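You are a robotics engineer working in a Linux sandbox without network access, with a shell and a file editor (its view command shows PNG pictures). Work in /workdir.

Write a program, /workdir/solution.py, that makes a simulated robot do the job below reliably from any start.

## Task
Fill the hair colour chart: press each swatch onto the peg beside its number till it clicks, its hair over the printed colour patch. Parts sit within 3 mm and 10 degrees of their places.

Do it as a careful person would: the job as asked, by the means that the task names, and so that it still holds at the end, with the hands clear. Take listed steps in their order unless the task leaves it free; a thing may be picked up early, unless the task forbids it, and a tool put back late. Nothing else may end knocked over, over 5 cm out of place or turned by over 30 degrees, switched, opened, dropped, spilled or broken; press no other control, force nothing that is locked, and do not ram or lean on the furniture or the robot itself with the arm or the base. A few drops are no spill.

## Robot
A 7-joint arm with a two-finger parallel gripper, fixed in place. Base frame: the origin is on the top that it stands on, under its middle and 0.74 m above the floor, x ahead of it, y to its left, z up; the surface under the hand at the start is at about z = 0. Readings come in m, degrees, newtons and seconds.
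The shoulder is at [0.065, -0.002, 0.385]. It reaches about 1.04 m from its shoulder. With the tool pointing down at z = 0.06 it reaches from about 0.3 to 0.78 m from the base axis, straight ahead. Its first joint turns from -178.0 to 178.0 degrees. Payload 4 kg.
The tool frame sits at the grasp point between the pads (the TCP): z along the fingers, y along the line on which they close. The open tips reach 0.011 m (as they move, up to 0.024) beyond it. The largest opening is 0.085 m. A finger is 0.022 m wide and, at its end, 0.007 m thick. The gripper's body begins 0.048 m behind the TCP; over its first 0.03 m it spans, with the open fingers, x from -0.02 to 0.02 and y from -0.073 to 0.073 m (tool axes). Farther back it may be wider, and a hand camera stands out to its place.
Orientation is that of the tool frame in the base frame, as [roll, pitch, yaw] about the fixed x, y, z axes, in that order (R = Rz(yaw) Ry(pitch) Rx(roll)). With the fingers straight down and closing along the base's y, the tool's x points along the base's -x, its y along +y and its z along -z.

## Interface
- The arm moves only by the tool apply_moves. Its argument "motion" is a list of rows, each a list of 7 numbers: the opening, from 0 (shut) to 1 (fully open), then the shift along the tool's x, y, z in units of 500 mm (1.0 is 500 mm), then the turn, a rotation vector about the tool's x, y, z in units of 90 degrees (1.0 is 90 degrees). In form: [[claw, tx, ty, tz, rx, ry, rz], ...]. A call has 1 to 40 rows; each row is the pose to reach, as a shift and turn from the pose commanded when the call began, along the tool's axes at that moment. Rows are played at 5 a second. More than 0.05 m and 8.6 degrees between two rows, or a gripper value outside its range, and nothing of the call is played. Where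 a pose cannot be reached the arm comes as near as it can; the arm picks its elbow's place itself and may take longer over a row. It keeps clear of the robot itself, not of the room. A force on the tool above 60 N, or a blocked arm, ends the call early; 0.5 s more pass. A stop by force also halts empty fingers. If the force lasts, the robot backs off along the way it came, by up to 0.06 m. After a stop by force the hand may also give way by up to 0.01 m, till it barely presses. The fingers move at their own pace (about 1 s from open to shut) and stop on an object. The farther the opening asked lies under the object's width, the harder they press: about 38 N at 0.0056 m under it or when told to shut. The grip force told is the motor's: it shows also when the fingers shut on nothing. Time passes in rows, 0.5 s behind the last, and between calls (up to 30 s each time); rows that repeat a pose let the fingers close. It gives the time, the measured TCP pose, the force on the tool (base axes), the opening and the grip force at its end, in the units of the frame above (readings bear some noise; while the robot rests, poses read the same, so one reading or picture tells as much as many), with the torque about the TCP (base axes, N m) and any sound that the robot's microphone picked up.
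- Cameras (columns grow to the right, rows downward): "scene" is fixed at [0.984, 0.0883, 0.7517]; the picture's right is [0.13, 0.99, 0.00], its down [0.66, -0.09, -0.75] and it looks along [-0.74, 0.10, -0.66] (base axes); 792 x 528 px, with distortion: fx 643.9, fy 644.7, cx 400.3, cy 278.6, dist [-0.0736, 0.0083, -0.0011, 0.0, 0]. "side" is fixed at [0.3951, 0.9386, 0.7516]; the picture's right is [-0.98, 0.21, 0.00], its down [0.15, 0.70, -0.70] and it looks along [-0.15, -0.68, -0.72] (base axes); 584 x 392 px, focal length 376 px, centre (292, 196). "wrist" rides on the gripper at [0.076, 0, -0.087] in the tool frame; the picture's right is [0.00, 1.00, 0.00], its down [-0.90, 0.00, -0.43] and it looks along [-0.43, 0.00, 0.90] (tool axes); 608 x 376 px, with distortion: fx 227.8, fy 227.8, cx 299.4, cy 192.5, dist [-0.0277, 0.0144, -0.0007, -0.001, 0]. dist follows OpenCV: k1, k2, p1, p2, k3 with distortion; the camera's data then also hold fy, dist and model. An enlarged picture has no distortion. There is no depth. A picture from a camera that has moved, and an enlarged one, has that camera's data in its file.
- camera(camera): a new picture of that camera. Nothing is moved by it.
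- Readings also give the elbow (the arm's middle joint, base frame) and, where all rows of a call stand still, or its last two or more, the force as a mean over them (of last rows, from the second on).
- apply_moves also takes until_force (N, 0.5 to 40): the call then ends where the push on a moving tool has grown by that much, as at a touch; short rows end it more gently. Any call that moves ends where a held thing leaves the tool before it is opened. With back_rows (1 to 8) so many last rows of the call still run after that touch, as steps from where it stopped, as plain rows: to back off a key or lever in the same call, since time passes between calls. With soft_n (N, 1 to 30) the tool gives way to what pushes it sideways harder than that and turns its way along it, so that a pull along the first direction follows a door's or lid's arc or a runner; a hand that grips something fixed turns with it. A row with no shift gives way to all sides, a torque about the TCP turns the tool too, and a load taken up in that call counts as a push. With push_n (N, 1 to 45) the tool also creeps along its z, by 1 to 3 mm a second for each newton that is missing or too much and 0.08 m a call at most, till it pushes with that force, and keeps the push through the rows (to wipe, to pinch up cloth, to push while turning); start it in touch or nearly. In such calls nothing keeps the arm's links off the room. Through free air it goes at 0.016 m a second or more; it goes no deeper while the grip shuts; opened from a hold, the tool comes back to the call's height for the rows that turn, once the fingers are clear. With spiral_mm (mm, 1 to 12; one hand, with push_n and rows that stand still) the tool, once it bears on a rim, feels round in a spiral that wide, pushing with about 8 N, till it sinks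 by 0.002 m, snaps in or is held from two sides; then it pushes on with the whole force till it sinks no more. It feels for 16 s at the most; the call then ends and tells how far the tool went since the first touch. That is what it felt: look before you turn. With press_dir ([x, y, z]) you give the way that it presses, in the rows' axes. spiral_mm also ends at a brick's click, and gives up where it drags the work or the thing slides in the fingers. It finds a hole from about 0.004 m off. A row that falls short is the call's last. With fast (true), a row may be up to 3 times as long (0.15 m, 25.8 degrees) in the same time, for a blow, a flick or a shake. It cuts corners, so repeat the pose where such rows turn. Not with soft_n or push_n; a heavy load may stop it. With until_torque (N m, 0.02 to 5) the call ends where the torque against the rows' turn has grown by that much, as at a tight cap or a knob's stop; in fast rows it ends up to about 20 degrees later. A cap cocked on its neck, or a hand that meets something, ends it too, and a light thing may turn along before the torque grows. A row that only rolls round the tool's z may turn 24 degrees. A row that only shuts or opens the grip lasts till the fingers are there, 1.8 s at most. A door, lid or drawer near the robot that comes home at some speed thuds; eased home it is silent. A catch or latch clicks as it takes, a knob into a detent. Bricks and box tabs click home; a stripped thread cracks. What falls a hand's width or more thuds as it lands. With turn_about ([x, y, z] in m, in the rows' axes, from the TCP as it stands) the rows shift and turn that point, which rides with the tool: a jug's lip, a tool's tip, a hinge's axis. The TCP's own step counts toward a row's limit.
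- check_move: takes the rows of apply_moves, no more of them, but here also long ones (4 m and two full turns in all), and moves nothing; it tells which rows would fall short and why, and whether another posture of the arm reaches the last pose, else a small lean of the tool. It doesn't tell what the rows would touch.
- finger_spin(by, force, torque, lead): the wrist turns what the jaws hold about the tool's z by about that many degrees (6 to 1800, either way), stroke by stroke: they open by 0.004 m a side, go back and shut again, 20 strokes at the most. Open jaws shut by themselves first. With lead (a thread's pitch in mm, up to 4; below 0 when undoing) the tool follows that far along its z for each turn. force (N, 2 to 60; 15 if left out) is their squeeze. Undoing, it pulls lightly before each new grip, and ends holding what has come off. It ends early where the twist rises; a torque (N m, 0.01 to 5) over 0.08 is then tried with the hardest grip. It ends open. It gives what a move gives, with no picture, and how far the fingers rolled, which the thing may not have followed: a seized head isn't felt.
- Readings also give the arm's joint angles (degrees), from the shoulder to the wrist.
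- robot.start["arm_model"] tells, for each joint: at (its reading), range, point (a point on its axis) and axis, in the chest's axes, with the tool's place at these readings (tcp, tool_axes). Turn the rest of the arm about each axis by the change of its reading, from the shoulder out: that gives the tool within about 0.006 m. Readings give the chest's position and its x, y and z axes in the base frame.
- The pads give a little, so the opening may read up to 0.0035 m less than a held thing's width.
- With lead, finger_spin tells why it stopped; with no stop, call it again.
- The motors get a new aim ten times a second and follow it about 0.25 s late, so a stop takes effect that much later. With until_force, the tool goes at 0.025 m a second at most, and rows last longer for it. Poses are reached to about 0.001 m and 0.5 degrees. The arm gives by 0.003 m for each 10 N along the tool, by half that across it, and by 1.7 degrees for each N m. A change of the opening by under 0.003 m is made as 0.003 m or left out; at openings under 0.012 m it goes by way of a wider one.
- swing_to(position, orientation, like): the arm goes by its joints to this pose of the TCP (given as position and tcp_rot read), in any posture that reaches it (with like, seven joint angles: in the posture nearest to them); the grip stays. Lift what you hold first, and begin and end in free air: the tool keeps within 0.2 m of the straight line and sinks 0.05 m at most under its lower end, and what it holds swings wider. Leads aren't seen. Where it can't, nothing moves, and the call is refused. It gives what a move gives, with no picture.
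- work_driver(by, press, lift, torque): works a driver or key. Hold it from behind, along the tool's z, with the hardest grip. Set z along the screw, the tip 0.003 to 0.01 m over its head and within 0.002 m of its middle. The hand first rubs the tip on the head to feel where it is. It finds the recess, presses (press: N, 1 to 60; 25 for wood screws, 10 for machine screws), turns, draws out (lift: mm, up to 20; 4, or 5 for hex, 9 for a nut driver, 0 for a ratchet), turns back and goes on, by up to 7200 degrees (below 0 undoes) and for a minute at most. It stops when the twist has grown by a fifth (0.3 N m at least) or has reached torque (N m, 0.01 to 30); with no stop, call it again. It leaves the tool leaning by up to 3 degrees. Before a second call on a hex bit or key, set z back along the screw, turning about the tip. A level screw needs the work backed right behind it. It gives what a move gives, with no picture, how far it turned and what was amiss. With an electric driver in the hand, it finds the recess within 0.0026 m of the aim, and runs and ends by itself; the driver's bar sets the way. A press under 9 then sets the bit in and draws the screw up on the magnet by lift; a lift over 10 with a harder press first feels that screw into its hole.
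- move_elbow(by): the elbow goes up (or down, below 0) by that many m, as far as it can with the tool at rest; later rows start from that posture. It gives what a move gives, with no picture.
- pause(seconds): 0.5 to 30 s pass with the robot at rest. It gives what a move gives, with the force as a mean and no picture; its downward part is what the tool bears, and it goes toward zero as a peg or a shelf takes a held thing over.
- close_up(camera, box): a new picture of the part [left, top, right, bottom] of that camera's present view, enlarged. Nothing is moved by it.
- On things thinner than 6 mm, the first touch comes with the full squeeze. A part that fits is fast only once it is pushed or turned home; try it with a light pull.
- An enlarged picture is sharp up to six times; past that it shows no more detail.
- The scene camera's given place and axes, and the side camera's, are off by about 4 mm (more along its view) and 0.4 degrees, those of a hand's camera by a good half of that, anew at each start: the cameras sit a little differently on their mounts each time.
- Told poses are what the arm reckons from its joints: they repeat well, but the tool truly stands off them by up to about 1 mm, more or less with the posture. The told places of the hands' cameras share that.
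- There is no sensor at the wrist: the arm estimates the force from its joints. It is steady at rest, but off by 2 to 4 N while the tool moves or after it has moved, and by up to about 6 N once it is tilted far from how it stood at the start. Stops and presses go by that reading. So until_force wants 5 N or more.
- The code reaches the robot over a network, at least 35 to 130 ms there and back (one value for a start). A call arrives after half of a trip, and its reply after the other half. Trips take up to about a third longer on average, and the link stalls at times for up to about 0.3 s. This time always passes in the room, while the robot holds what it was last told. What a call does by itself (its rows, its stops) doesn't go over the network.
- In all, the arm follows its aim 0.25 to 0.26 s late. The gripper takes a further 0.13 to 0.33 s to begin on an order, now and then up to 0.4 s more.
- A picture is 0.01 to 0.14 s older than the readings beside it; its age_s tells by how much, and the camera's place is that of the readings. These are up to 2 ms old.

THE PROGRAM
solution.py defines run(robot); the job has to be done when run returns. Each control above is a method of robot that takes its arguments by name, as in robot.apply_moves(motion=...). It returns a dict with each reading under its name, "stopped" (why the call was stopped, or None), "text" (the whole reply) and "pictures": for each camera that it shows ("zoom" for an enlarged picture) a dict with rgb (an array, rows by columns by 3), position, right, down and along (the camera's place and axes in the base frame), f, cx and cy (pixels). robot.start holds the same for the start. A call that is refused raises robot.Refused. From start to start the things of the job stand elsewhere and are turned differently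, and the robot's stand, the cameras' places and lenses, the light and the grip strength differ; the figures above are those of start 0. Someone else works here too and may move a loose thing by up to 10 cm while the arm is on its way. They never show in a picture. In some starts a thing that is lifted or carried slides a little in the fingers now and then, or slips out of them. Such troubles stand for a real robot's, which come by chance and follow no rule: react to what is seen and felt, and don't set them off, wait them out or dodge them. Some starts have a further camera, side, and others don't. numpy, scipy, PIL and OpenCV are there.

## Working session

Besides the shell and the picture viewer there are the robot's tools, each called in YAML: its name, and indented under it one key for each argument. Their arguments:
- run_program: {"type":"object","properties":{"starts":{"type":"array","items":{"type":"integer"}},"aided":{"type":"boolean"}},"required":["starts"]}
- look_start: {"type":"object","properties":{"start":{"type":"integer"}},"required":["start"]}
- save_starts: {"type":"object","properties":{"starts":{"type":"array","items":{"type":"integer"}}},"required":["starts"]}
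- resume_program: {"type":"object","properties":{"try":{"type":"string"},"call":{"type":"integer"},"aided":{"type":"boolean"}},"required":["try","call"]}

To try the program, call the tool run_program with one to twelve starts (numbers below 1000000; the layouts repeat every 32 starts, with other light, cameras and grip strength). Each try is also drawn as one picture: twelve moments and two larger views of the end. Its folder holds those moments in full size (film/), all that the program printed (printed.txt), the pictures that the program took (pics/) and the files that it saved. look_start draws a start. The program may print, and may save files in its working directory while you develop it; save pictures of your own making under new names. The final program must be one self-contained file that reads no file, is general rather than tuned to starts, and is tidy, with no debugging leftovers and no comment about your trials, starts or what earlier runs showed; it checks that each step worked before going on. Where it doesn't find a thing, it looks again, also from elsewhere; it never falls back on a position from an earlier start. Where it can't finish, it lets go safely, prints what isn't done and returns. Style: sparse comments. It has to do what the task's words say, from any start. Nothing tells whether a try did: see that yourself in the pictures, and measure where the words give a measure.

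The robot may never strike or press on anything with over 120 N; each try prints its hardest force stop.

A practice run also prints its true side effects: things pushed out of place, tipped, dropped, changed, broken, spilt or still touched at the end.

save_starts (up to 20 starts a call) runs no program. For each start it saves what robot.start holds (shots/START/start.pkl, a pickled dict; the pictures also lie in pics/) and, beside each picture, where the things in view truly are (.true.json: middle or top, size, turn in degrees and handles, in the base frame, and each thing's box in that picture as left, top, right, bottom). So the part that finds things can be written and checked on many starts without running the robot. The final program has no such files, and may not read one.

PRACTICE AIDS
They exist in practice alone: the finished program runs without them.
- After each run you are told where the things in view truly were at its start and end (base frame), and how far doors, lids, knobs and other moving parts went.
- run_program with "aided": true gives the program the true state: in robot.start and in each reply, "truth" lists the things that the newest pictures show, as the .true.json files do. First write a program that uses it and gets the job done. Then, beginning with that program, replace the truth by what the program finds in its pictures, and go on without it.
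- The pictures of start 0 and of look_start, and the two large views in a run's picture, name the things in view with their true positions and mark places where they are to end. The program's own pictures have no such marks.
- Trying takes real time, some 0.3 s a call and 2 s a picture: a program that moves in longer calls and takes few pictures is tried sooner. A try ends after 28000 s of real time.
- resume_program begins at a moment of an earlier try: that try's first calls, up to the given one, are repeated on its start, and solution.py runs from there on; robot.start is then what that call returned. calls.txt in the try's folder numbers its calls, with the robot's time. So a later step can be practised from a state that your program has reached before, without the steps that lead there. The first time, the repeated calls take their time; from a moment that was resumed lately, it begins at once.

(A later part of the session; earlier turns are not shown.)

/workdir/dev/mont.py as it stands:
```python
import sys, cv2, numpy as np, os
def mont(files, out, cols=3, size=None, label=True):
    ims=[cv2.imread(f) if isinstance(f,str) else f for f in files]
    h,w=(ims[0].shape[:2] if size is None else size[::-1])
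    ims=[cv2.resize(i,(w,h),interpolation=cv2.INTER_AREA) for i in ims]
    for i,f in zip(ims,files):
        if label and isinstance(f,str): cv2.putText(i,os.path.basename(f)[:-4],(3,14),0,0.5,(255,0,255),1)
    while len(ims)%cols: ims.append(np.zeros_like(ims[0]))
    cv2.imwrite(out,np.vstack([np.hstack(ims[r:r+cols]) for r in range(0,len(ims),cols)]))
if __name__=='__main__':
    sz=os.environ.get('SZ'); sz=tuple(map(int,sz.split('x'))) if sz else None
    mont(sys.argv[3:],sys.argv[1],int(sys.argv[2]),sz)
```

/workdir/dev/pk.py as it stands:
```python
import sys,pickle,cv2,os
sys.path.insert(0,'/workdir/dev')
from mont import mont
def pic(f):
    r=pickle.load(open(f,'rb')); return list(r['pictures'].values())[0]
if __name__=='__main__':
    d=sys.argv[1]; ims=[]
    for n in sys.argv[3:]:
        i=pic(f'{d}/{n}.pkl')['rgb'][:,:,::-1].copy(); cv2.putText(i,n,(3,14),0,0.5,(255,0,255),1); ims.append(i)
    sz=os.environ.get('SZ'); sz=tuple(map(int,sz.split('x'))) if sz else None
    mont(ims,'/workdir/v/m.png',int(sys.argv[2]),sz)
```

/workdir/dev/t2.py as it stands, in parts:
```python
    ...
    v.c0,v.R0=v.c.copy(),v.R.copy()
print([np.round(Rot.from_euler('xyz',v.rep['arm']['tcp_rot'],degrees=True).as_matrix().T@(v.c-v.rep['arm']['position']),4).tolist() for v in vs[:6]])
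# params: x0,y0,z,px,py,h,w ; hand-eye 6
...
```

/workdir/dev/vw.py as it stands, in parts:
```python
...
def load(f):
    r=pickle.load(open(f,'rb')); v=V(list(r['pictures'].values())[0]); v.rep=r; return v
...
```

```bash
cd /workdir; awk '/=====/{print} /-- down/{f=1} /-- up/{f=0} f' runs/005_start0/printed.txt | sed -E 's/ None t.*//; s/go \[[0-9.]+ +[0-9.]+ +//; s/ w 0.024.*//' | awk '/=====/{n=0} {n++} n==1 || n>6'; python3 dev/pk.py runs/005_start0 3 chestnut_a chestnut_c chestnut_d chestnut_e chestnut_f silver_e
```

```text
===== chestnut 0
0.0575] -> [0.2763, 0.1865, 0.0571] [-179.9, 0.1, -180.0] F [0.2, 0.5, -1.6]
0.0565] -> [0.2764, 0.1866, 0.0563] [-179.9, 0.2, -180.0] F [0.4, 1.5, -2.6]
0.0555] -> [0.2764, 0.1866, 0.0551] [-179.9, 0.2, -180.0] F [0.0, 1.8, -1.4]
0.0545] -> [0.2766, 0.1868, 0.0542] [-179.9, 0.2, -180.0] F [0.8, 2.6, -0.8]
0.0535] -> [0.2766, 0.1867, 0.053] [-179.9, 0.2, -180.0] F [-0.6, 1.6, -1.0]
0.0525] -> [0.2766, 0.1868, 0.0524] [-179.9, 0.2, -180.0] F [-1.4, 0.3, -1.8]
0.0515] -> [0.2766, 0.1868, 0.0514] [-179.9, 0.1, -180.0] F [0.2, 0.2, -3.3]
0.0505] -> [0.2767, 0.1869, 0.051] [-179.9, 0.2, -180.0] F [-0.1, 0.6, -0.3]
0.0495] -> [0.2767, 0.1869, 0.0509] [-179.9, 0.2, -180.0] F [-0.1, 0.4, 0.7]
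0.0485] -> [0.2769, 0.1869, 0.0509] [180.0, -0.2, -180.0] F [0.5, 1.0, 4.8]
0.0475] -> [0.2769, 0.1868, 0.0503] [180.0, -0.1, -180.0] F [-0.1, 0.7, 6.0]
0.0465] -> [0.2769, 0.1869, 0.0502] [180.0, -0.1, -180.0] F [-0.4, 0.5, 9.7]
0.0455] -> [0.2769, 0.1869, 0.0502] [180.0, -0.1, -180.0] F [-0.5, 0.3, 12.5]
0.0445] -> [0.2769, 0.187, 0.0501] [180.0, -0.1, -180.0] F [-0.8, 0.0, 15.1]
0.0435] -> [0.2769, 0.187, 0.0501] [180.0, -0.1, -180.0] F [-1.0, 0.0, 17.8]
0.0425] -> [0.2769, 0.187, 0.05] [180.0, -0.1, -180.0] F [-1.2, -0.4, 20.4]
0.0415] -> [0.2769, 0.187, 0.05] [180.0, -0.1, -180.0] F [-1.1, -0.3, 20.4]
0.0405] -> [0.2768, 0.187, 0.0496] [180.0, 0.0, -180.0] F [-1.3, -0.6, 22.2]
0.0395] -> [0.2765, 0.187, 0.0488] [180.0, 0.1, -180.0] F [-2.6, -0.6, 23.7]
   !! ['heard: snap']
0.0385] -> [0.2765, 0.187, 0.0488] [180.0, 0.1, -180.0] F [-2.4, -0.2, 25.7]
0.0375] -> [0.2765, 0.187, 0.0488] [180.0, 0.0, 179.9] F [-2.6, -0.4, 28.3]
0.0365] -> [0.2765, 0.187, 0.0488] [179.9, 0.0, 179.8] F [-2.6, -0.4, 30.6]
===== ash 0.0008
0.0575] -> [0.276, 0.2479, 0.0575] [179.9, -0.1, 179.9] F [0.8, -0.1, -0.6]
0.0565] -> [0.2759, 0.2478, 0.0566] [179.9, -0.1, 179.9] F [0.3, -0.3, 0.0]
0.0555] -> [0.276, 0.2478, 0.0554] [179.9, -0.1, 179.9] F [0.7, 0.0, 0.0]
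0.0545] -> [0.2762, 0.2476, 0.0547] [179.9, 0.0, -179.6] F [0.2, -0.6, -0.2]
0.0535] -> [0.2764, 0.2474, 0.0543] [180.0, 0.0, -179.6] F [0.7, -1.8, 0.8]
0.0525] -> [0.2768, 0.2474, 0.0536] [180.0, 0.2, -179.7] F [2.2, -2.4, 3.3]
0.0515] -> [0.2768, 0.2472, 0.0521] [180.0, 0.1, -179.6] F [2.4, -3.3, 1.1]
0.0505] -> [0.2767, 0.2472, 0.0515] [-179.9, 0.1, -179.7] F [2.7, -4.0, 0.7]
0.0495] -> [0.2766, 0.247, 0.0502] [179.9, 0.1, -179.6] F [3.6, -2.2, 0.1]
0.0485] -> [0.2766, 0.247, 0.0502] [179.9, 0.2, -179.6] F [3.3, -2.6, 1.9]
0.0475] -> [0.2766, 0.247, 0.0501] [179.9, 0.2, -179.6] F [2.8, -2.8, 4.4]
0.0465] -> [0.2766, 0.247, 0.05] [179.9, 0.3, -179.6] F [2.5, -3.2, 7.0]
0.0455] -> [0.2766, 0.2471, 0.0497] [179.9, 0.3, -179.6] F [2.1, -3.4, 9.3]
0.0445] -> [0.2765, 0.2471, 0.0497] [179.9, 0.3, -179.6] F [1.9, -3.7, 12.3]
0.0435] -> [0.2765, 0.2473, 0.0494] [179.9, 0.3, -179.6] F [1.8, -4.0, 14.8]
0.0425] -> [0.2765, 0.2473, 0.0494] [179.9, 0.3, -179.6] F [1.4, -4.5, 17.4]
0.0415] -> [0.2765, 0.2473, 0.0493] [179.9, 0.3, -179.6] F [1.2, -4.6, 20.1]
0.0405] -> [0.2765, 0.2473, 0.0493] [179.9, 0.3, -179.6] F [0.9, -4.9, 22.8]
0.0395] -> [0.2765, 0.2473, 0.0492] [179.9, 0.3, -179.6] F [0.7, -5.2, 25.1]
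0.0385] -> [0.2766, 0.2473, 0.0489] [179.9, 0.2, -179.6] F [0.5, -5.3, 27.1]
0.0375] -> [0.2766, 0.2474, 0.0489] [179.9, 0.2, -179.6] F [0.5, -5.3, 27.6]
0.0365] -> [0.2766, 0.2474, 0.0489] [179.9, 0.2, -179.6] F [0.2, -5.5, 29.9]
===== navy 0.0016
0.0575] -> [0.3927, 0.2489, 0.0577] [179.7, -0.1, -179.9] F [0.5, 0.7, 3.2]
0.0565] -> [0.3927, 0.249, 0.0577] [179.7, -0.2, -179.9] F [0.2, 0.4, 4.1]
0.0555] -> [0.3927, 0.249, 0.0577] [179.7, -0.2, -179.9] F [-0.2, 0.3, 6.2]
0.0545] -> [0.3927, 0.249, 0.0577] [179.8, -0.1, -179.9] F [-0.6, -0.2, 8.6]
0.0535] -> [0.3928, 0.249, 0.0576] [179.8, -0.1, -179.9] F [-1.1, -0.5, 10.9]
0.0525] -> [0.3928, 0.249, 0.0576] [179.8, -0.1, -179.9] F [-1.7, -0.8, 13.2]
0.0515] -> [0.3928, 0.2491, 0.0576] [179.8, -0.1, -179.9] F [-2.2, -1.1, 15.3]
0.0505] -> [0.3928, 0.2491, 0.0576] [179.9, -0.1, -179.9] F [-2.4, -1.5, 17.6]
0.0495] -> [0.3928, 0.2491, 0.0576] [179.9, -0.1, -179.9] F [-2.9, -1.7, 20.0]
0.0485] -> [0.3929, 0.2492, 0.0576] [179.9, -0.1, -179.9] F [-3.4, -2.2, 22.2]
0.0475] -> [0.3929, 0.2492, 0.0576] [180.0, -0.1, -179.9] F [-3.9, -2.4, 24.6]
0.0465] -> [0.3929, 0.2492, 0.0576] [180.0, -0.1, -179.9] F [-4.3, -2.7, 26.7]
0.0455] -> [0.393, 0.2492, 0.0574] [180.0, -0.1, -179.9] F [-4.8, -2.9, 28.8]
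0.0445] -> [0.393, 0.2493, 0.0573] [179.9, 0.0, -179.9] F [-4.9, -2.0, 30.6]
0.0435] -> [0.393, 0.2493, 0.0572] [179.9, 0.0, -179.9] F [-5.2, -2.6, 33.1]
0.0425] -> [0.3932, 0.2496, 0.0569] [179.9, 0.0, -179.9] F [-5.8, -2.7, 34.8]
0.0415] -> [0.3932, 0.2496, 0.0569] [-180.0, 0.1, -179.9] F [-4.7, -3.2, 37.0]
0.0405] -> [0.3932, 0.2497, 0.0568] [-180.0, 0.1, -179.9] F [-5.1, -3.6, 39.1]
0.0395] -> [0.3933, 0.2495, 0.053] [179.9, 0.1, -179.9] F [-4.0, -1.6, 32.7]
0.0385] -> [0.3934, 0.2496, 0.053] [179.9, 0.1, -179.9] F [-4.8, -1.8, 35.0]
0.0375] -> [0.3934, 0.2496, 0.053] [179.9, 0.1, -179.9] F [-5.2, -2.4, 37.2]
0.0365] -> [0.3934, 0.2496, 0.053] [-180.0, 0.1, -179.9] F [-5.7, -2.6, 39.5]
===== silver 0.0028
0.0575] -> [0.3348, 0.3695, 0.0577] [-180.0, -0.4, 179.9] F [0.8, -0.9, 1.9]
0.0565] -> [0.3348, 0.3695, 0.0577] [-180.0, -0.4, 179.9] F [0.6, -1.2, 3.2]
0.0555] -> [0.3348, 0.3695, 0.0577] [-179.9, -0.4, 179.9] F [0.2, -1.8, 5.5]
0.0545] -> [0.3348, 0.3695, 0.0577] [-179.9, -0.4, 179.9] F [-0.4, -2.3, 7.5]
0.0535] -> [0.3348, 0.3696, 0.0577] [-179.9, -0.4, 179.9] F [-0.6, -2.9, 9.6]
0.0525] -> [0.3348, 0.3696, 0.0577] [-179.8, -0.4, 179.9] F [-1.1, -3.2, 11.7]
0.0515] -> [0.3348, 0.3695, 0.0577] [179.8, -0.2, 179.8] F [-0.8, -3.1, 14.2]
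0.0505] -> [0.3348, 0.3695, 0.0577] [179.9, -0.2, 179.8] F [-1.0, -3.6, 16.7]
0.0495] -> [0.3348, 0.3696, 0.0577] [179.9, -0.2, 179.8] F [-1.5, -4.2, 18.8]
0.0485] -> [0.3349, 0.3696, 0.0577] [179.9, -0.2, 179.8] F [-1.9, -4.6, 20.8]
0.0475] -> [0.3349, 0.3697, 0.0577] [-180.0, -0.2, 179.8] F [-2.2, -5.0, 22.9]
0.0465] -> [0.3349, 0.3697, 0.0576] [-180.0, -0.2, 179.8] F [-2.7, -5.5, 25.0]
0.0455] -> [0.3349, 0.3697, 0.0577] [-180.0, -0.2, 179.8] F [-2.9, -5.9, 27.1]
0.0445] -> [0.335, 0.3698, 0.0575] [-180.0, -0.2, 179.8] F [-3.3, -6.4, 28.9]
0.0435] -> [0.3351, 0.3699, 0.0574] [-180.0, -0.2, 179.8] F [-3.8, -7.0, 31.3]
0.0425] -> [0.3352, 0.37, 0.0573] [-179.9, -0.2, 179.8] F [-4.1, -7.6, 33.3]
0.0415] -> [0.3352, 0.3701, 0.0572] [179.9, 0.0, 179.8] F [-3.2, -6.5, 34.1]
0.0405] -> [0.3352, 0.3705, 0.0571] [179.9, 0.0, 179.8] F [-3.5, -6.9, 36.2]
0.0395] -> [0.3351, 0.3707, 0.056] [179.9, 0.0, 179.8] F [-4.0, -6.3, 36.3]
0.0385] -> [0.3351, 0.3708, 0.0557] [180.0, 0.0, 179.8] F [-4.3, -7.1, 37.5]
0.0375] -> [0.335, 0.3709, 0.0553] [180.0, 0.0, 179.8] F [-4.5, -7.3, 37.8]
0.0365] -> [0.3358, 0.3714, 0.0503] [179.8, 0.0, 179.8] F [-3.0, -6.4, 30.1]
```

View /workdir/v/m.png

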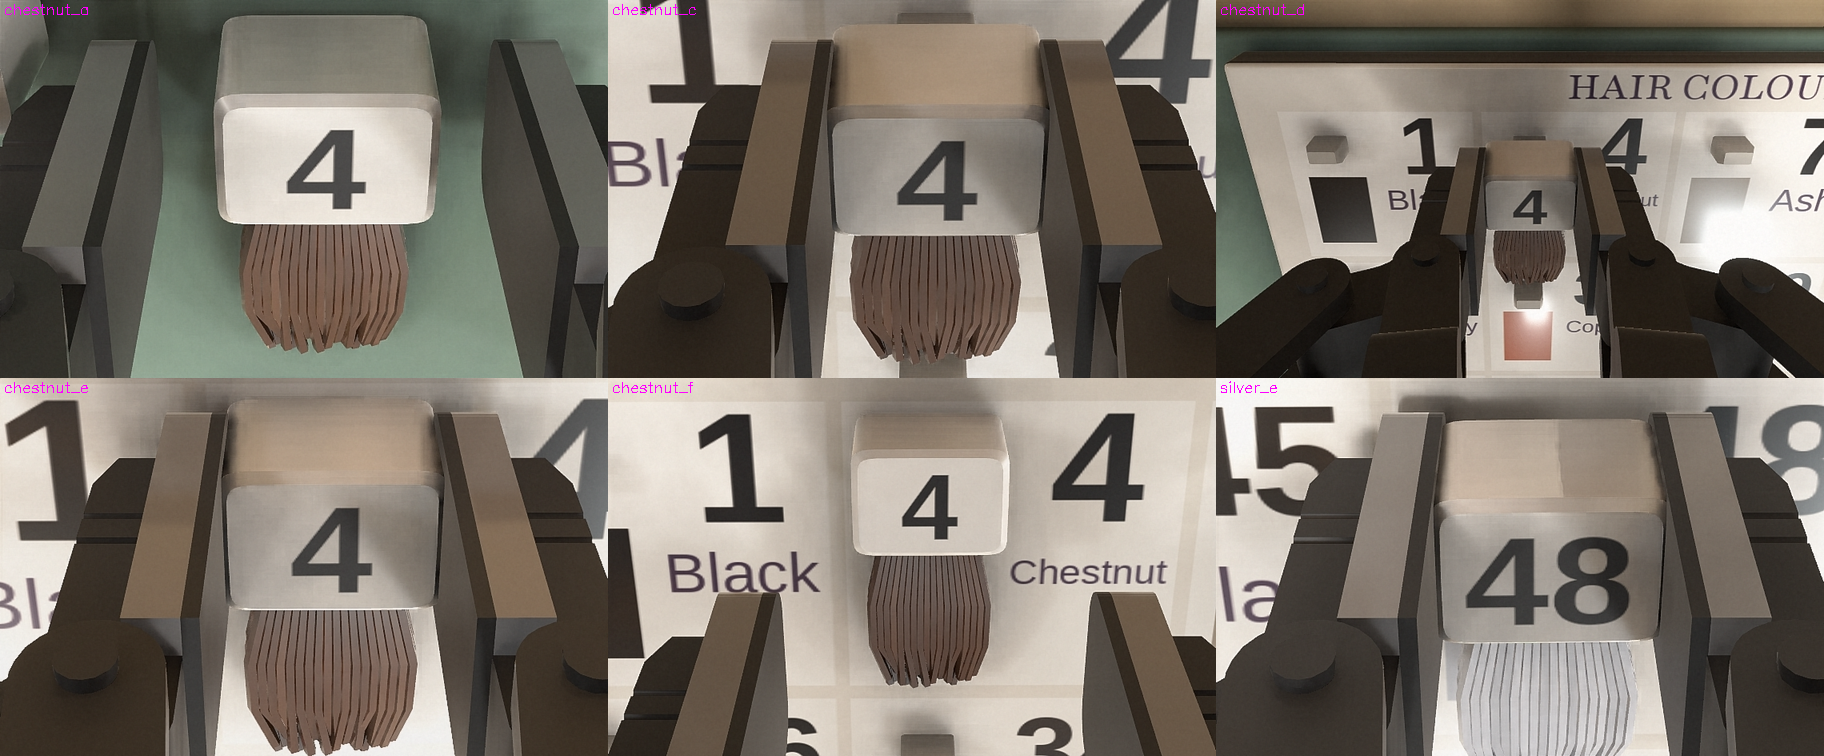

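```bash
cd /workdir
cat > dev/p1_base.py <<'EOF'
"""Fills a hair colour chart: reads the numbers, then clicks each swatch onto its peg.

Chart and swatches share one kind of frame: x runs down the print (the way the hair
points), y to the print's right and z out of it. Poses are 4 x 4 matrices, in metres.
"""
import itertools

import cv2
import numpy as np
from scipy import ndimage
from scipy.spatial.transform import Rotation

MM = 0.001
UP = np.array([0.0, 0.0, 1.0])

CHART_HALF = np.array([95, 160]) * MM
CHART_THICK = 14 * MM
MAT_THICK = 8 * MM
PEGS = np.array([[-69 + 58 * r, -133 + 60 * c, 0] for r in range(3) for c in range(5)]) * MM
PEG_HEIGHT = 8 * MM
PATCH_AT, PATCH_HALF = np.array([25, 0]) * MM, np.array([13, 9]) * MM
NUMBER_AT = np.array([1, 28]) * MM

HEAD = np.array([20, 24, 16]) * MM
HAIR_END = 39 * MM

JAW_SPAN = 85 * MM
TIP = 23 * MM


# ---------------------------------------------------------------- geometry

def pose(at=(0, 0, 0), turn=(0, 0, 0)):
    T = np.eye(4)
    T[:3, :3] = cv2.Rodrigues(np.radians(np.asarray(turn, float)))[0]
    T[:3, 3] = at
    return T


def turn_of(T):
    return Rotation.from_matrix(T[:3, :3]).as_rotvec(degrees=True)


def inverse(T):
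    return np.linalg.inv(T)


def carry(T, points):
    return np.asarray(points) @ T[:3, :3].T + T[:3, 3]


def raised(T, by):
    return pose([0, 0, by]) @ T


def unit(v):
    return v / (np.linalg.norm(v, axis=-1, keepdims=True) + 1e-12)


def wrap(degrees):
    return (degrees + 180) % 360 - 180


def turn_between(a, b):
    axis = np.cross(a, b)
    return unit(axis) * np.degrees(np.arctan2(np.linalg.norm(axis), np.dot(a, b)))


def angle(a, b):
    return np.degrees(np.arccos(np.clip(np.dot(a, b), -1, 1)))


def gap(A, B):
    """Distance and angle between two poses."""
    return np.linalg.norm(A[:3, 3] - B[:3, 3]), np.linalg.norm(turn_of(inverse(A) @ B))


def flat(xy, z=0.0):
    xy = np.asarray(xy, float)
    return np.concatenate([xy, np.full(xy.shape[:-1] + (1,), z)], -1)


def lattice(*axes):
    return np.stack(np.meshgrid(*axes, indexing='ij'), -1)


DOWN = pose(turn=[0, 180, 0])


EOF
cat > dev/p2_view.py <<'EOF'
# ---------------------------------------------------------------- pictures

class View:
    def __init__(self, picture, mount=np.eye(4)):
        axes = np.array([picture[k] for k in ('right', 'down', 'along')]).T
        self.told = pose(picture['position'], turn_of(axes))
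        self.T = self.told @ mount
        self.f = np.array([picture['f'], picture.get('fy', picture['f'])])
        self.centre = np.array([picture['cx'], picture['cy']]) - 0.5
        self.dist = np.array(picture.get('dist', np.zeros(5)), float)
        self.rgb = np.asarray(picture['rgb'], np.float32)
        self.white = self.rgb.min(2)
        self.size = np.array(self.white.shape[::-1])

    def pixels(self, local):
        depth = np.maximum(local[..., 2], 1e-6)
        x, y = np.clip(local[..., 0] / depth, -2, 2), np.clip(local[..., 1] / depth, -2, 2)
        if self.dist.any():
            k1, k2, p1, p2, k3 = self.dist
            r = np.minimum(x * x + y * y, 3)
            g = 1 + r * (k1 + r * (k2 + r * k3))
            x, y = (x * g + 2 * p1 * x * y + p2 * (r + 2 * x * x),
                    y * g + 2 * p2 * x * y + p1 * (r + 2 * y * y))
        return np.stack([x, y], -1) * self.f + self.centre

    def project(self, points):
        return self.pixels(carry(inverse(self.T), points))

    def rays(self, pixels):
        """Directions in the camera's frame, with a depth of one."""
        xy = ((np.asarray(pixels, float) - self.centre) / self.f).reshape(-1, 1, 2)
        return flat(cv2.undistortPoints(xy, np.eye(3), self.dist)[:, 0])

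    def holds(self, pixels, border=1):
        return ((pixels >= border) & (pixels <= self.size - 1 - border)).all(-1)


def sample(image, pixels):
    grid = pixels.astype(np.float32).reshape(-1, pixels.shape[-2], 2)
    values = cv2.remap(image, grid, None, cv2.INTER_LINEAR)
    return values.reshape(pixels.shape[:-1] + image.shape[2:])


def correlation(a, b):
    return float(unit(np.ravel(a) - np.mean(a)) @ unit(np.ravel(b) - np.mean(b)))


class Print:
    """Dark shapes on a light plane, held as points and outward normals along their outlines."""

    def __init__(self, outlines, spacing, z=0.0):
        self.outlines = outlines
        points, normals = [], []
        for outline in outlines:
            sides = np.roll(outline, -1, 0) - outline
            ends = np.cumsum(np.linalg.norm(sides, axis=1))
            along = np.arange(spacing / 2, ends[-1], spacing)
            k = np.searchsorted(ends, along)
            points.append(outline[k] + sides[k] - unit(sides[k]) * (ends[k] - along)[:, None])
            normals.append(unit(sides[k])[:, ::-1] * [1, -1])
        self.points, self.normals = flat(np.vstack(points), z), flat(np.vstack(normals))

    def edges(self, view, T, reach):
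        """The outline points found in the view, each with its plane of sight (per pixel)."""
        steps = np.linspace(-1, 1, 25) * reach
        at, out = carry(T, self.points), self.normals @ T[:3, :3].T
        pixels = view.pixels(at[:, None] + out[:, None] * steps[:, None])
        light = sample(view.white, pixels)
        slope = ndimage.gaussian_filter1d(light, 1.0, axis=1, order=1, mode='nearest')
        peak = (slope * (1 - 0.5 * (steps / reach) ** 2)).argmax(1)
        near = np.abs(np.arange(len(steps)) - peak[:, None]) <= 6
        rise = (np.maximum(slope, 0) * near).sum(1)
        weight = np.maximum(slope - 0.5 * slope[np.arange(len(peak)), peak][:, None], 0) * near
        shift = weight @ steps / (weight.sum(1) + 1e-9)
        found = (view.holds(pixels).all(1) & (peak > 1) & (peak < len(steps) - 2)
                 & (rise > np.maximum(12, 0.1 * light.max(1))))
        seen = at + out * shift[:, None]
        planes = unit(np.cross(seen, np.cross(T[:3, 2], out)))
        planes *= (np.sign((planes * out).sum(1)) * view.f[0] / at[:, 2])[:, None]
        return self.points[found], planes[found]


def fit(views, prints, place, spread, reaches):
    """Fits x so that each print, at place(x)[i] in view i's frame, lies on the edges seen.

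    spread is how far each number is expected to be off zero. Returns x and, for each view,
    how many outline points lie on an edge.
    """
    spread = np.asarray(spread, float)
    n = len(spread)
    x = np.zeros(n + len(views))
    for reach in reaches:
        edges = [p.edges(v, T, reach) for v, p, T in zip(views, prints, place(x[:n] * spread))]
        owner = np.concatenate([np.full(len(e[0]), i) for i, e in enumerate(edges)])
        per_metre = np.concatenate([np.linalg.norm(e[1], axis=1) for e in edges])
        slack = np.maximum(0.35, 0.15 * reach * per_metre)
        bleed = 0.5 * np.eye(len(views))[owner]

        def misses(y):
            return np.concatenate([(carry(T, points) * planes).sum(1)
                                   for T, (points, planes) in zip(place(y * spread), edges)])

        for widen in (3, 1.5, 1):
            base = misses(x[:n])
            J = np.column_stack([(misses(x[:n] + 1e-4 * e) - base) / 1e-4 for e in np.eye(n)]
                                + [bleed])
            miss = base + bleed @ x[n:]
            weight = 1 / (1 + (miss / (slack * widen)) ** 2) ** 2
            x -= np.linalg.solve(J.T * weight @ J + np.eye(len(x)), J.T @ (weight * miss) + x)
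    hits = np.abs(misses(x[:n]) + bleed @ x[n:]) < np.maximum(0.6, 0.2 * MM * per_metre)
    return x[:n] * spread, np.bincount(owner[hits], minlength=len(views))


def fit_pose(views, prints, T, spread, reaches):
    starts = [inverse(view.T) @ T for view in views]

    def place(x):
        step = pose(x[:3], x[3:])
        return [start @ step for start in starts]

    x, hits = fit(views, prints, place, spread, reaches)
    return T @ pose(x[:3], x[3:]), hits


def rectangle(middle, half):
    return middle + half * np.array([[-1, -1], [1, -1], [1, 1], [-1, 1]])


EOF
cat > dev/p4_chart.py <<'EOF'
# ---------------------------------------------------------------- the chart

def spot_chart(view):
    """The best match of the chart's layout in a picture: its score and a rough pose."""
    step, count = 4 * MM, 220
    cells = lattice(np.arange(-26, 27) * step, np.arange(-42, 43) * step)

    def box(middle, half):
        return np.clip((half - np.abs(cells - middle)) / step + 0.5, 0, 1).prod(-1)

    layout = 0.45 + 0.55 * box(0, CHART_HALF)
    for peg in PEGS[:, :2]:
        layout -= 0.7 * box(peg + PATCH_AT, PATCH_HALF)
        layout -= 0.35 * box(peg + NUMBER_AT, np.array([8, 11]) * MM)
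        layout -= 0.25 * box(peg, np.array([5, 6]) * MM)
    layout = cv2.GaussianBlur(layout.astype(np.float32), (0, 0), 0.7)

    z = MAT_THICK + CHART_THICK
    axis = np.arange(-count, count + 1) * step
    plan = sample(cv2.GaussianBlur(view.white, (0, 0), 1), view.project(flat(lattice(axis, axis), z)))
    plan += 20 * (plan == 0) * (np.indices(plan.shape).sum(0) // 3 % 2).astype(np.float32)
    best = (-1, None)
    for heading in range(0, 180, 3):
        spin = cv2.getRotationMatrix2D((count, count), -heading, 1)
        turned = cv2.warpAffine(plan, spin, plan.shape, borderMode=cv2.BORDER_REFLECT)
        for extra, pattern in ((0, layout), (180, layout[::-1, ::-1])):
            scores = cv2.matchTemplate(turned, pattern, cv2.TM_CCOEFF_NORMED)
            _, score, _, corner = cv2.minMaxLoc(scores)
            if score > best[0]:
                middle = (np.array(corner[::-1]) + np.array(layout.shape) // 2 - count) * step
                best = (score, pose(turn=[0, 0, heading]) @ pose(flat(middle, z), [0, 0, extra]))
    return best


EOF
cat > dev/t3.py <<'EOF'
exec(open('p1_base.py').read()+open('p2_view.py').read()+open('p4_chart.py').read())
import pickle,time
for s in range(32):
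    d=pickle.load(open(f'../shots/{s}/start.pkl','rb')); o=[]
    t=time.process_time()
    for k,p in d['pictures'].items():
        sc,T=spot_chart(View(p)); o.append(f"{k} {sc:.2f} {np.round(T[:2,3]*1000)} {turn_of(T)[2]:.0f}")
    print(s,' | '.join(o),round(time.process_time()-t,1))
EOF
cd dev; python3 t3.py
```

```text
0 scene 0.84 [340. 268.] 0 | wrist 0.74 [340. 264.] 0 | side 0.88 [348. 264.] 0 1.4
1 scene 0.84 [348. 320.] 0 | wrist 0.76 [348. 312.] 0 | side 0.85 [352. 304.] 0 1.3
2 scene 0.86 [348. 220.] 0 | wrist 0.57 [344. 208.] 0 | side 0.81 [348. 212.] 0 1.2
3 scene 0.88 [352. 312.] 0 | wrist 0.86 [344. 308.] 0 | side 0.85 [340. 308.] 0 1.6
4 scene 0.85 [244. 212.] 0 | wrist 0.83 [248. 208.] 0 | side 0.85 [248. 208.] 0 1.6
5 scene 0.89 [344. 308.] 0 | wrist 0.71 [352. 304.] 0 | side 0.87 [344. 316.] 0 1.4
6 scene 0.89 [344. 320.] 0 | wrist 0.42 [340. 432.] 0 | side 0.90 [340. 312.] 0 1.3
7 scene 0.85 [344. 360.] 0 | wrist 0.83 [344. 356.] 0 | side 0.84 [344. 364.] 0 1.3
8 scene 0.91 [288. 264.] 0 | wrist 0.40 [388. 296.] 180 | side 0.80 [292. 252.] 0 1.3
9 scene 0.87 [340. 260.] 0 | wrist 0.43 [340. 264.] 0 | side 0.89 [344. 260.] 0 1.2
10 scene 0.88 [340. 316.] 0 | wrist 0.47 [344. 372.] 0 | side 0.88 [344. 308.] 0 1.3
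11 scene 0.82 [344. 308.] 0 | wrist 0.54 [348. 308.] 0 | side 0.88 [340. 312.] 0 1.2
12 scene 0.88 [340. 316.] 0 | wrist 0.38 [348. 428.] 0 | side 0.88 [344. 308.] 0 1.3
13 scene 0.90 [356. 312.] 0 | wrist 0.72 [348. 308.] 0 | side 0.89 [336. 312.] 0 1.4
14 scene 0.87 [344. 312.] 0 | wrist 0.34 [665. 384.] 30 | side 0.92 [344. 308.] 0 1.4
15 scene 0.84 [336. 252.] 0 | wrist 0.58 [344. 256.] 0 | side 0.84 [340. 264.] 0 1.2
16 scene 0.91 [300. 208.] 0 | wrist 0.38 [516. 104.] 0 | side 0.92 [292. 208.] 0 1.2
17 scene 0.83 [292. 208.] 0 | wrist 0.38 [ 456. -108.] 180 | side 0.80 [280. 208.] 0 1.2
18 scene 0.84 [348. 216.] 0 | wrist 0.55 [396. 212.] 0 | side 0.89 [352. 200.] 0 1.2
19 scene 0.85 [336. 256.] 0 | wrist 0.83 [348. 260.] 0 | side 0.84 [344. 260.] 0 1.2
20 scene 0.83 [424. 102.] -45 | wrist 0.47 [385.  40.] -45 | side 0.86 [436.  79.] -45 1.2
21 scene 0.80 [352. 304.] 0 | wrist 0.85 [344. 308.] 0 | side 0.84 [344. 312.] 0 1.2
22 scene 0.69 [344. 312.] 0 | wrist 0.62 [340. 312.] 0 | side 0.87 [348. 308.] 0 1.2
23 scene 0.86 [280. 196.] 0 | wrist 0.46 [332. 244.] 180 | side 0.85 [296. 208.] 0 1.2
24 scene 0.65 [340. 320.] 0 | wrist 0.75 [344. 312.] 0 | side 0.88 [340. 308.] 0 1.2
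25 scene 0.84 [344. 308.] 0 | wrist 0.83 [348. 312.] 0 | side 0.85 [340. 304.] 0 1.2
26 scene 0.87 [348. 308.] 0 | wrist 0.83 [344. 308.] 0 | side 0.86 [344. 312.] 0 1.2
27 scene 0.89 [344. 300.] 0 | wrist 0.41 [340. 372.] 0 | side 0.90 [340. 308.] 0 1.3
28 scene 0.84 [348. 300.] 0 | wrist 0.41 [348. 304.] 0 | side 0.84 [344. 316.] 0 1.3
29 scene 0.92 [348. 308.] 0 | wrist 0.43 [348. 424.] 0 | side 0.90 [340. 308.] 0 1.3
30 scene 0.87 [348. 268.] 0 | wrist 0.36 [440. 292.] 180 | side 0.84 [336. 276.] 0 1.2
31 scene 0.83 [348. 260.] 0 | wrist 0.65 [348. 264.] 0 | side 0.84 [348. 268.] 0 1.3
```

```bash
cd /workdir && cat > dev/p3_arm.py <<'EOF'
# ---------------------------------------------------------------- the arm

class Setback(Exception):
    pass


class Arm:
    def __init__(self, robot):
        self.robot = robot
        self.note(robot.start)
        self.opening = min(JAW_SPAN, self.state['width'])
        self.told_camera = inverse(self.T) @ View(robot.start['pictures']['wrist']).told
        self.mount = np.eye(4)

        model = robot.start['arm_model']
        axes = np.array(robot.start['chest axes'])
        joints = np.array(model['point'] + [model['tcp']]) @ axes + robot.start['chest position']
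        self.shoulder = np.array([*joints[0, :2], joints[1, 2]])
        self.hand_length = np.linalg.norm(joints[7] - joints[5])
        elbow = np.array(model['axis'][3]) @ axes
        self.far, self.near = (
            np.linalg.norm(carry(pose(joints[3], elbow * (end - model['at'][3])),
                                 joints[5] - joints[3]) - joints[1])
            for end in model['range'][3])

    def note(self, reply):
        self.state = reply
        turn = Rotation.from_euler('xyz', reply['tcp_rot'], degrees=True)
        self.T = pose(reply['position'], turn.as_rotvec(degrees=True))
        return reply

    @property
    def camera(self):
        return self.told_camera @ self.mount

    def wrist(self, T):
        return T[:3, 3] - self.hand_length * T[:3, 2] - self.shoulder

    def polar(self, T):
        """Wrist radius and bearing, tool height, lean (two numbers) and the last joint's twist."""
        wrist = self.wrist(T)
        bearing = np.degrees(np.arctan2(wrist[1], wrist[0]))
        local = pose(turn=[0, 0, -bearing]) @ T
        lean = turn_between(-UP, local[:3, 2])
        level = pose(turn=-lean) @ local
        twist = np.degrees(np.arctan2(level[1, 0], level[0, 0]))
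        return np.array([np.hypot(*wrist[:2]), bearing, T[2, 3], *lean[:2], twist])

    def from_polar(self, q):
        radius, bearing, z, lean_x, lean_y, twist = q
        swing = pose(turn=[0, 0, bearing])
        T = swing @ pose(turn=[lean_x, lean_y, 0]) @ pose(turn=[0, 0, twist + 180]) @ DOWN
        T[:2, 3] = self.shoulder[:2] + radius * swing[:2, 0] + self.hand_length * T[:2, 2]
        T[2, 3] = z
        return T

    def within_reach(self, T):
        return self.near + 10 * MM < np.linalg.norm(self.wrist(T)) < self.far - 15 * MM

    def twist(self):
        joints = self.state['joint angles']
        felt = joints[6] + joints[4] * np.cos(np.radians(joints[5]))
        return felt + wrap(self.polar(self.T)[5] - felt)

    def route(self, stops, stride=45 * MM, turn=8.0):
        """Poses, one for each row, that lead round the base through the stops."""
        knots = [np.append(self.polar(self.T)[:5], self.twist())]
        for T in stops:
            q = self.polar(T)
            if abs(wrap(q[5] - knots[-1][5])) < 10:
                q[5] = knots[-1][5] + wrap(q[5] - knots[-1][5])
            knots.append(q)
        path = []
        for a, b in zip(knots, knots[1:]):
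            probes = [self.from_polar(q) for q in np.linspace(a, b, 7)]
            need = 6 * max(max(np.divide(gap(A, B), (stride, turn)))
                           for A, B in zip(probes, probes[1:]))
            count = max(1, int(np.ceil(need)))
            path += [self.from_polar(q) for q in np.linspace(a, b, count + 1)[1:]]
        return path

    def rows(self, path):
        steps = [inverse(self.T) @ T for T in path]
        return [[float(v) for v in (self.opening / JAW_SPAN, *S[:3, 3] / 0.5, *turn_of(S) / 90)]
                for S in steps]

    def can_follow(self, path):
        keep = np.unique(np.linspace(0, len(path) - 1, 40).round().astype(int))
        try:
            reply = self.robot.check_move(motion=self.rows([path[k] for k in keep]))
        except self.robot.Refused:
            return False
        return 'fall short' not in reply['text']

    def play(self, path, **options):
        return self.note(self.robot.apply_moves(motion=self.rows(path), **options))

    def follow(self, path, **options):
        for k in range(0, len(path), 40):
            part = path[k:k + 40]
            reply = self.play(part, **options)
            distance, turn = gap(self.T, part[-1])
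            if reply['stopped'] or distance > 5 * MM or turn > 3:
                raise Setback(reply['stopped'] or 'the arm fell short')

    def grip(self, opening):
        self.opening = opening
        return self.play([self.T])['width']

    def vantage(self, target, heading, distance, pitch=0.0):
        """A pose in reach from which the wrist camera sees the target clear of the fingers."""
        outward = unit(flat((target - self.shoulder)[:2]))
        sight = pose(turn=[0, -8, 0])[:3, 2]
        for lean in sorted(range(-40, 41, 4), key=abs):
            T = (pose(turn=lean * np.cross(UP, outward)) @ pose(turn=[0, 0, heading])
                 @ DOWN @ pose(turn=[0, -pitch, 0]))
            T[:3, 3] = target - T[:3, :3] @ (self.camera[:3, 3] + distance * sight)
            if self.within_reach(T):
                return T
        return None

    def look(self, target=None, half=None):
        """A wrist picture: the whole one, or one that spans half above and below the target."""
        if target is None:
            picture = self.robot.camera(camera='wrist')['pictures']['wrist']
        else:
            lens = View(self.robot.start['pictures']['wrist'])
            local = carry(inverse(self.T @ self.camera), target)
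            span = lens.size * np.clip(2 * half * lens.f[1] / local[2] / lens.size[1], 1 / 6, 1)
            corner = np.clip(lens.pixels(local) - span / 2, 0, lens.size - span)
            box = [int(round(v)) for v in (*corner, *(corner + span))]
            picture = self.robot.close_up(camera='wrist', box=box)['pictures']['zoom']
        view = View(picture, self.mount)
        self.T = view.tool = view.told @ inverse(self.told_camera)
        return view


EOF
cat > dev/x_data.py <<'EOF'
import pickle, time
def run(robot):
    arm = Arm(robot); log = []
    print(arm.near, arm.far, arm.hand_length, arm.shoulder)
    def go(T, tag):
        path = arm.route([T]); ok = arm.can_follow(path)
        if not ok: print('CANNOT', tag, robot.check_move(motion=arm.rows(path)[-40:])['text']); return False
        arm.follow(path + path[-1:]); print(tag, arm.state['time'], arm.state['joint angles'], round(arm.twist()), np.round(gap(arm.T, T), 4)); return True
    def snap(tag, *a):
        v = arm.look(*a); log.append((tag, dict(rgb=v.rgb.astype(np.uint8), position=v.told[:3, 3], right=v.told[:3, 0], down=v.told[:3, 1], along=v.told[:3, 2], f=v.f[0], fy=v.f[1], cx=v.centre[0] + .5, cy=v.centre[1] + .5, dist=v.dist))); return v
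    _, C = spot_chart(View(robot.start['pictures']['scene']))
    h0 = turn_of(C)[2]
    def chart(h, pitch, y=0):
        t = carry(C, [0, y, 0])
        if go(arm.vantage(t, h0 + h, 0.25, pitch), f'chart{h}'): snap('chart', t, 0.095)
    def tile(y, h):
        t = carry(C, [0.02, y, 0])
        if go(arm.vantage(t, h0 + h, 0.29), f'tile{y}'): snap('wide'); snap('tile', t, 0.115)
    chart(-10, 0); chart(-90, 22); tile(.25, -90); tile(.40, -90); chart(-180, -20); chart(90, 15); tile(-.25, 90); tile(-.40, 90)
    T = {t['name'].split()[0]: t for t in robot.start['truth'] if 'swatch' in t['name']}
    flatall = max(t['tilt'] for t in T.values()) < 5
    for n, t in sorted(T.items(), key=lambda kv: kv[1]['centre'][1]):
        S = pose(t['centre'], [0, 0, t['yaw'] - 90]) @ pose(turn=[0, 4, 0]) @ pose([-0.0145, 0, 0.008])
        az = np.degrees(np.arctan2(S[1, 3], S[0, 3] - 0.06))
        if flatall:
            P = pose(turn=[0, 0, az + 50]) @ DOWN
            for lean in range(0, 30, 3):
                Q = pose(turn=lean * np.cross(UP, unit(flat(S[:2, 3] - [0.06, 0])))) @ P
                Q[:3, 3] = S[:3, 3] + S[:3, 2] * 0.135 - Q[:3, :3] @ arm.camera[:3, 3]
                if arm.within_reach(Q): break
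            arm.opening = 0.03
            if go(Q, n): snap('top_' + n, S[:3, 3], 0.015)
        elif t['tilt'] > 20:
            P = arm.vantage(S[:3, 3], az + 90, 0.17)
            arm.opening = 0.03
            if go(P, n): snap('near_' + n, S[:3, 3], 0.055)
    if flatall:
        sc = View(robot.start['pictures']['scene'])
        p = np.array([0.45, 0.1, 0.25]); s = unit(p - sc.T[:3, 3]); z = unit(-UP - s * (-UP @ s))
        for tag, w, x in (('gx30', .03, -s), ('gx0', 0, -s), ('gy', 0.03, np.cross(s, z))):
            P = np.eye(4); P[:3, :3] = np.array([x, np.cross(z, x), z]).T; P[:3, 3] = p + z * 0.06
            arm.opening = w
            if go(P, tag):
                arm.grip(w)
                u = sc.project(p); hh = 0.11 * sc.f[0] / np.linalg.norm(p - sc.T[:3, 3])
                pic = robot.close_up(camera='scene', box=[int(v) for v in (*(u - hh), *(u + hh))])['pictures']['zoom']
                log.append((tag, dict(pic, tool=arm.T)))
        for tag, P in (('plate', pose([0.10, 0.18, 0.03], [-25, 0, 0]) @ DOWN), ('pole', pose([-0.06, 0.16, 0.3], [-25, -15, 0]) @ DOWN)):
            print(tag, robot.check_move(motion=arm.rows(arm.route([raised(P, .1), P], 0.1, 20)))['text'])
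    pickle.dump(dict(log=log, truth=robot.start['truth'], told_camera=arm.told_camera), open('log.pkl', 'wb'))
    for k in range(12): print(' ' * 170)
EOF
cat dev/p1_base.py dev/p2_view.py dev/p3_arm.py dev/p4_chart.py dev/x_data.py > solution.py
```

```text
(no output)
```

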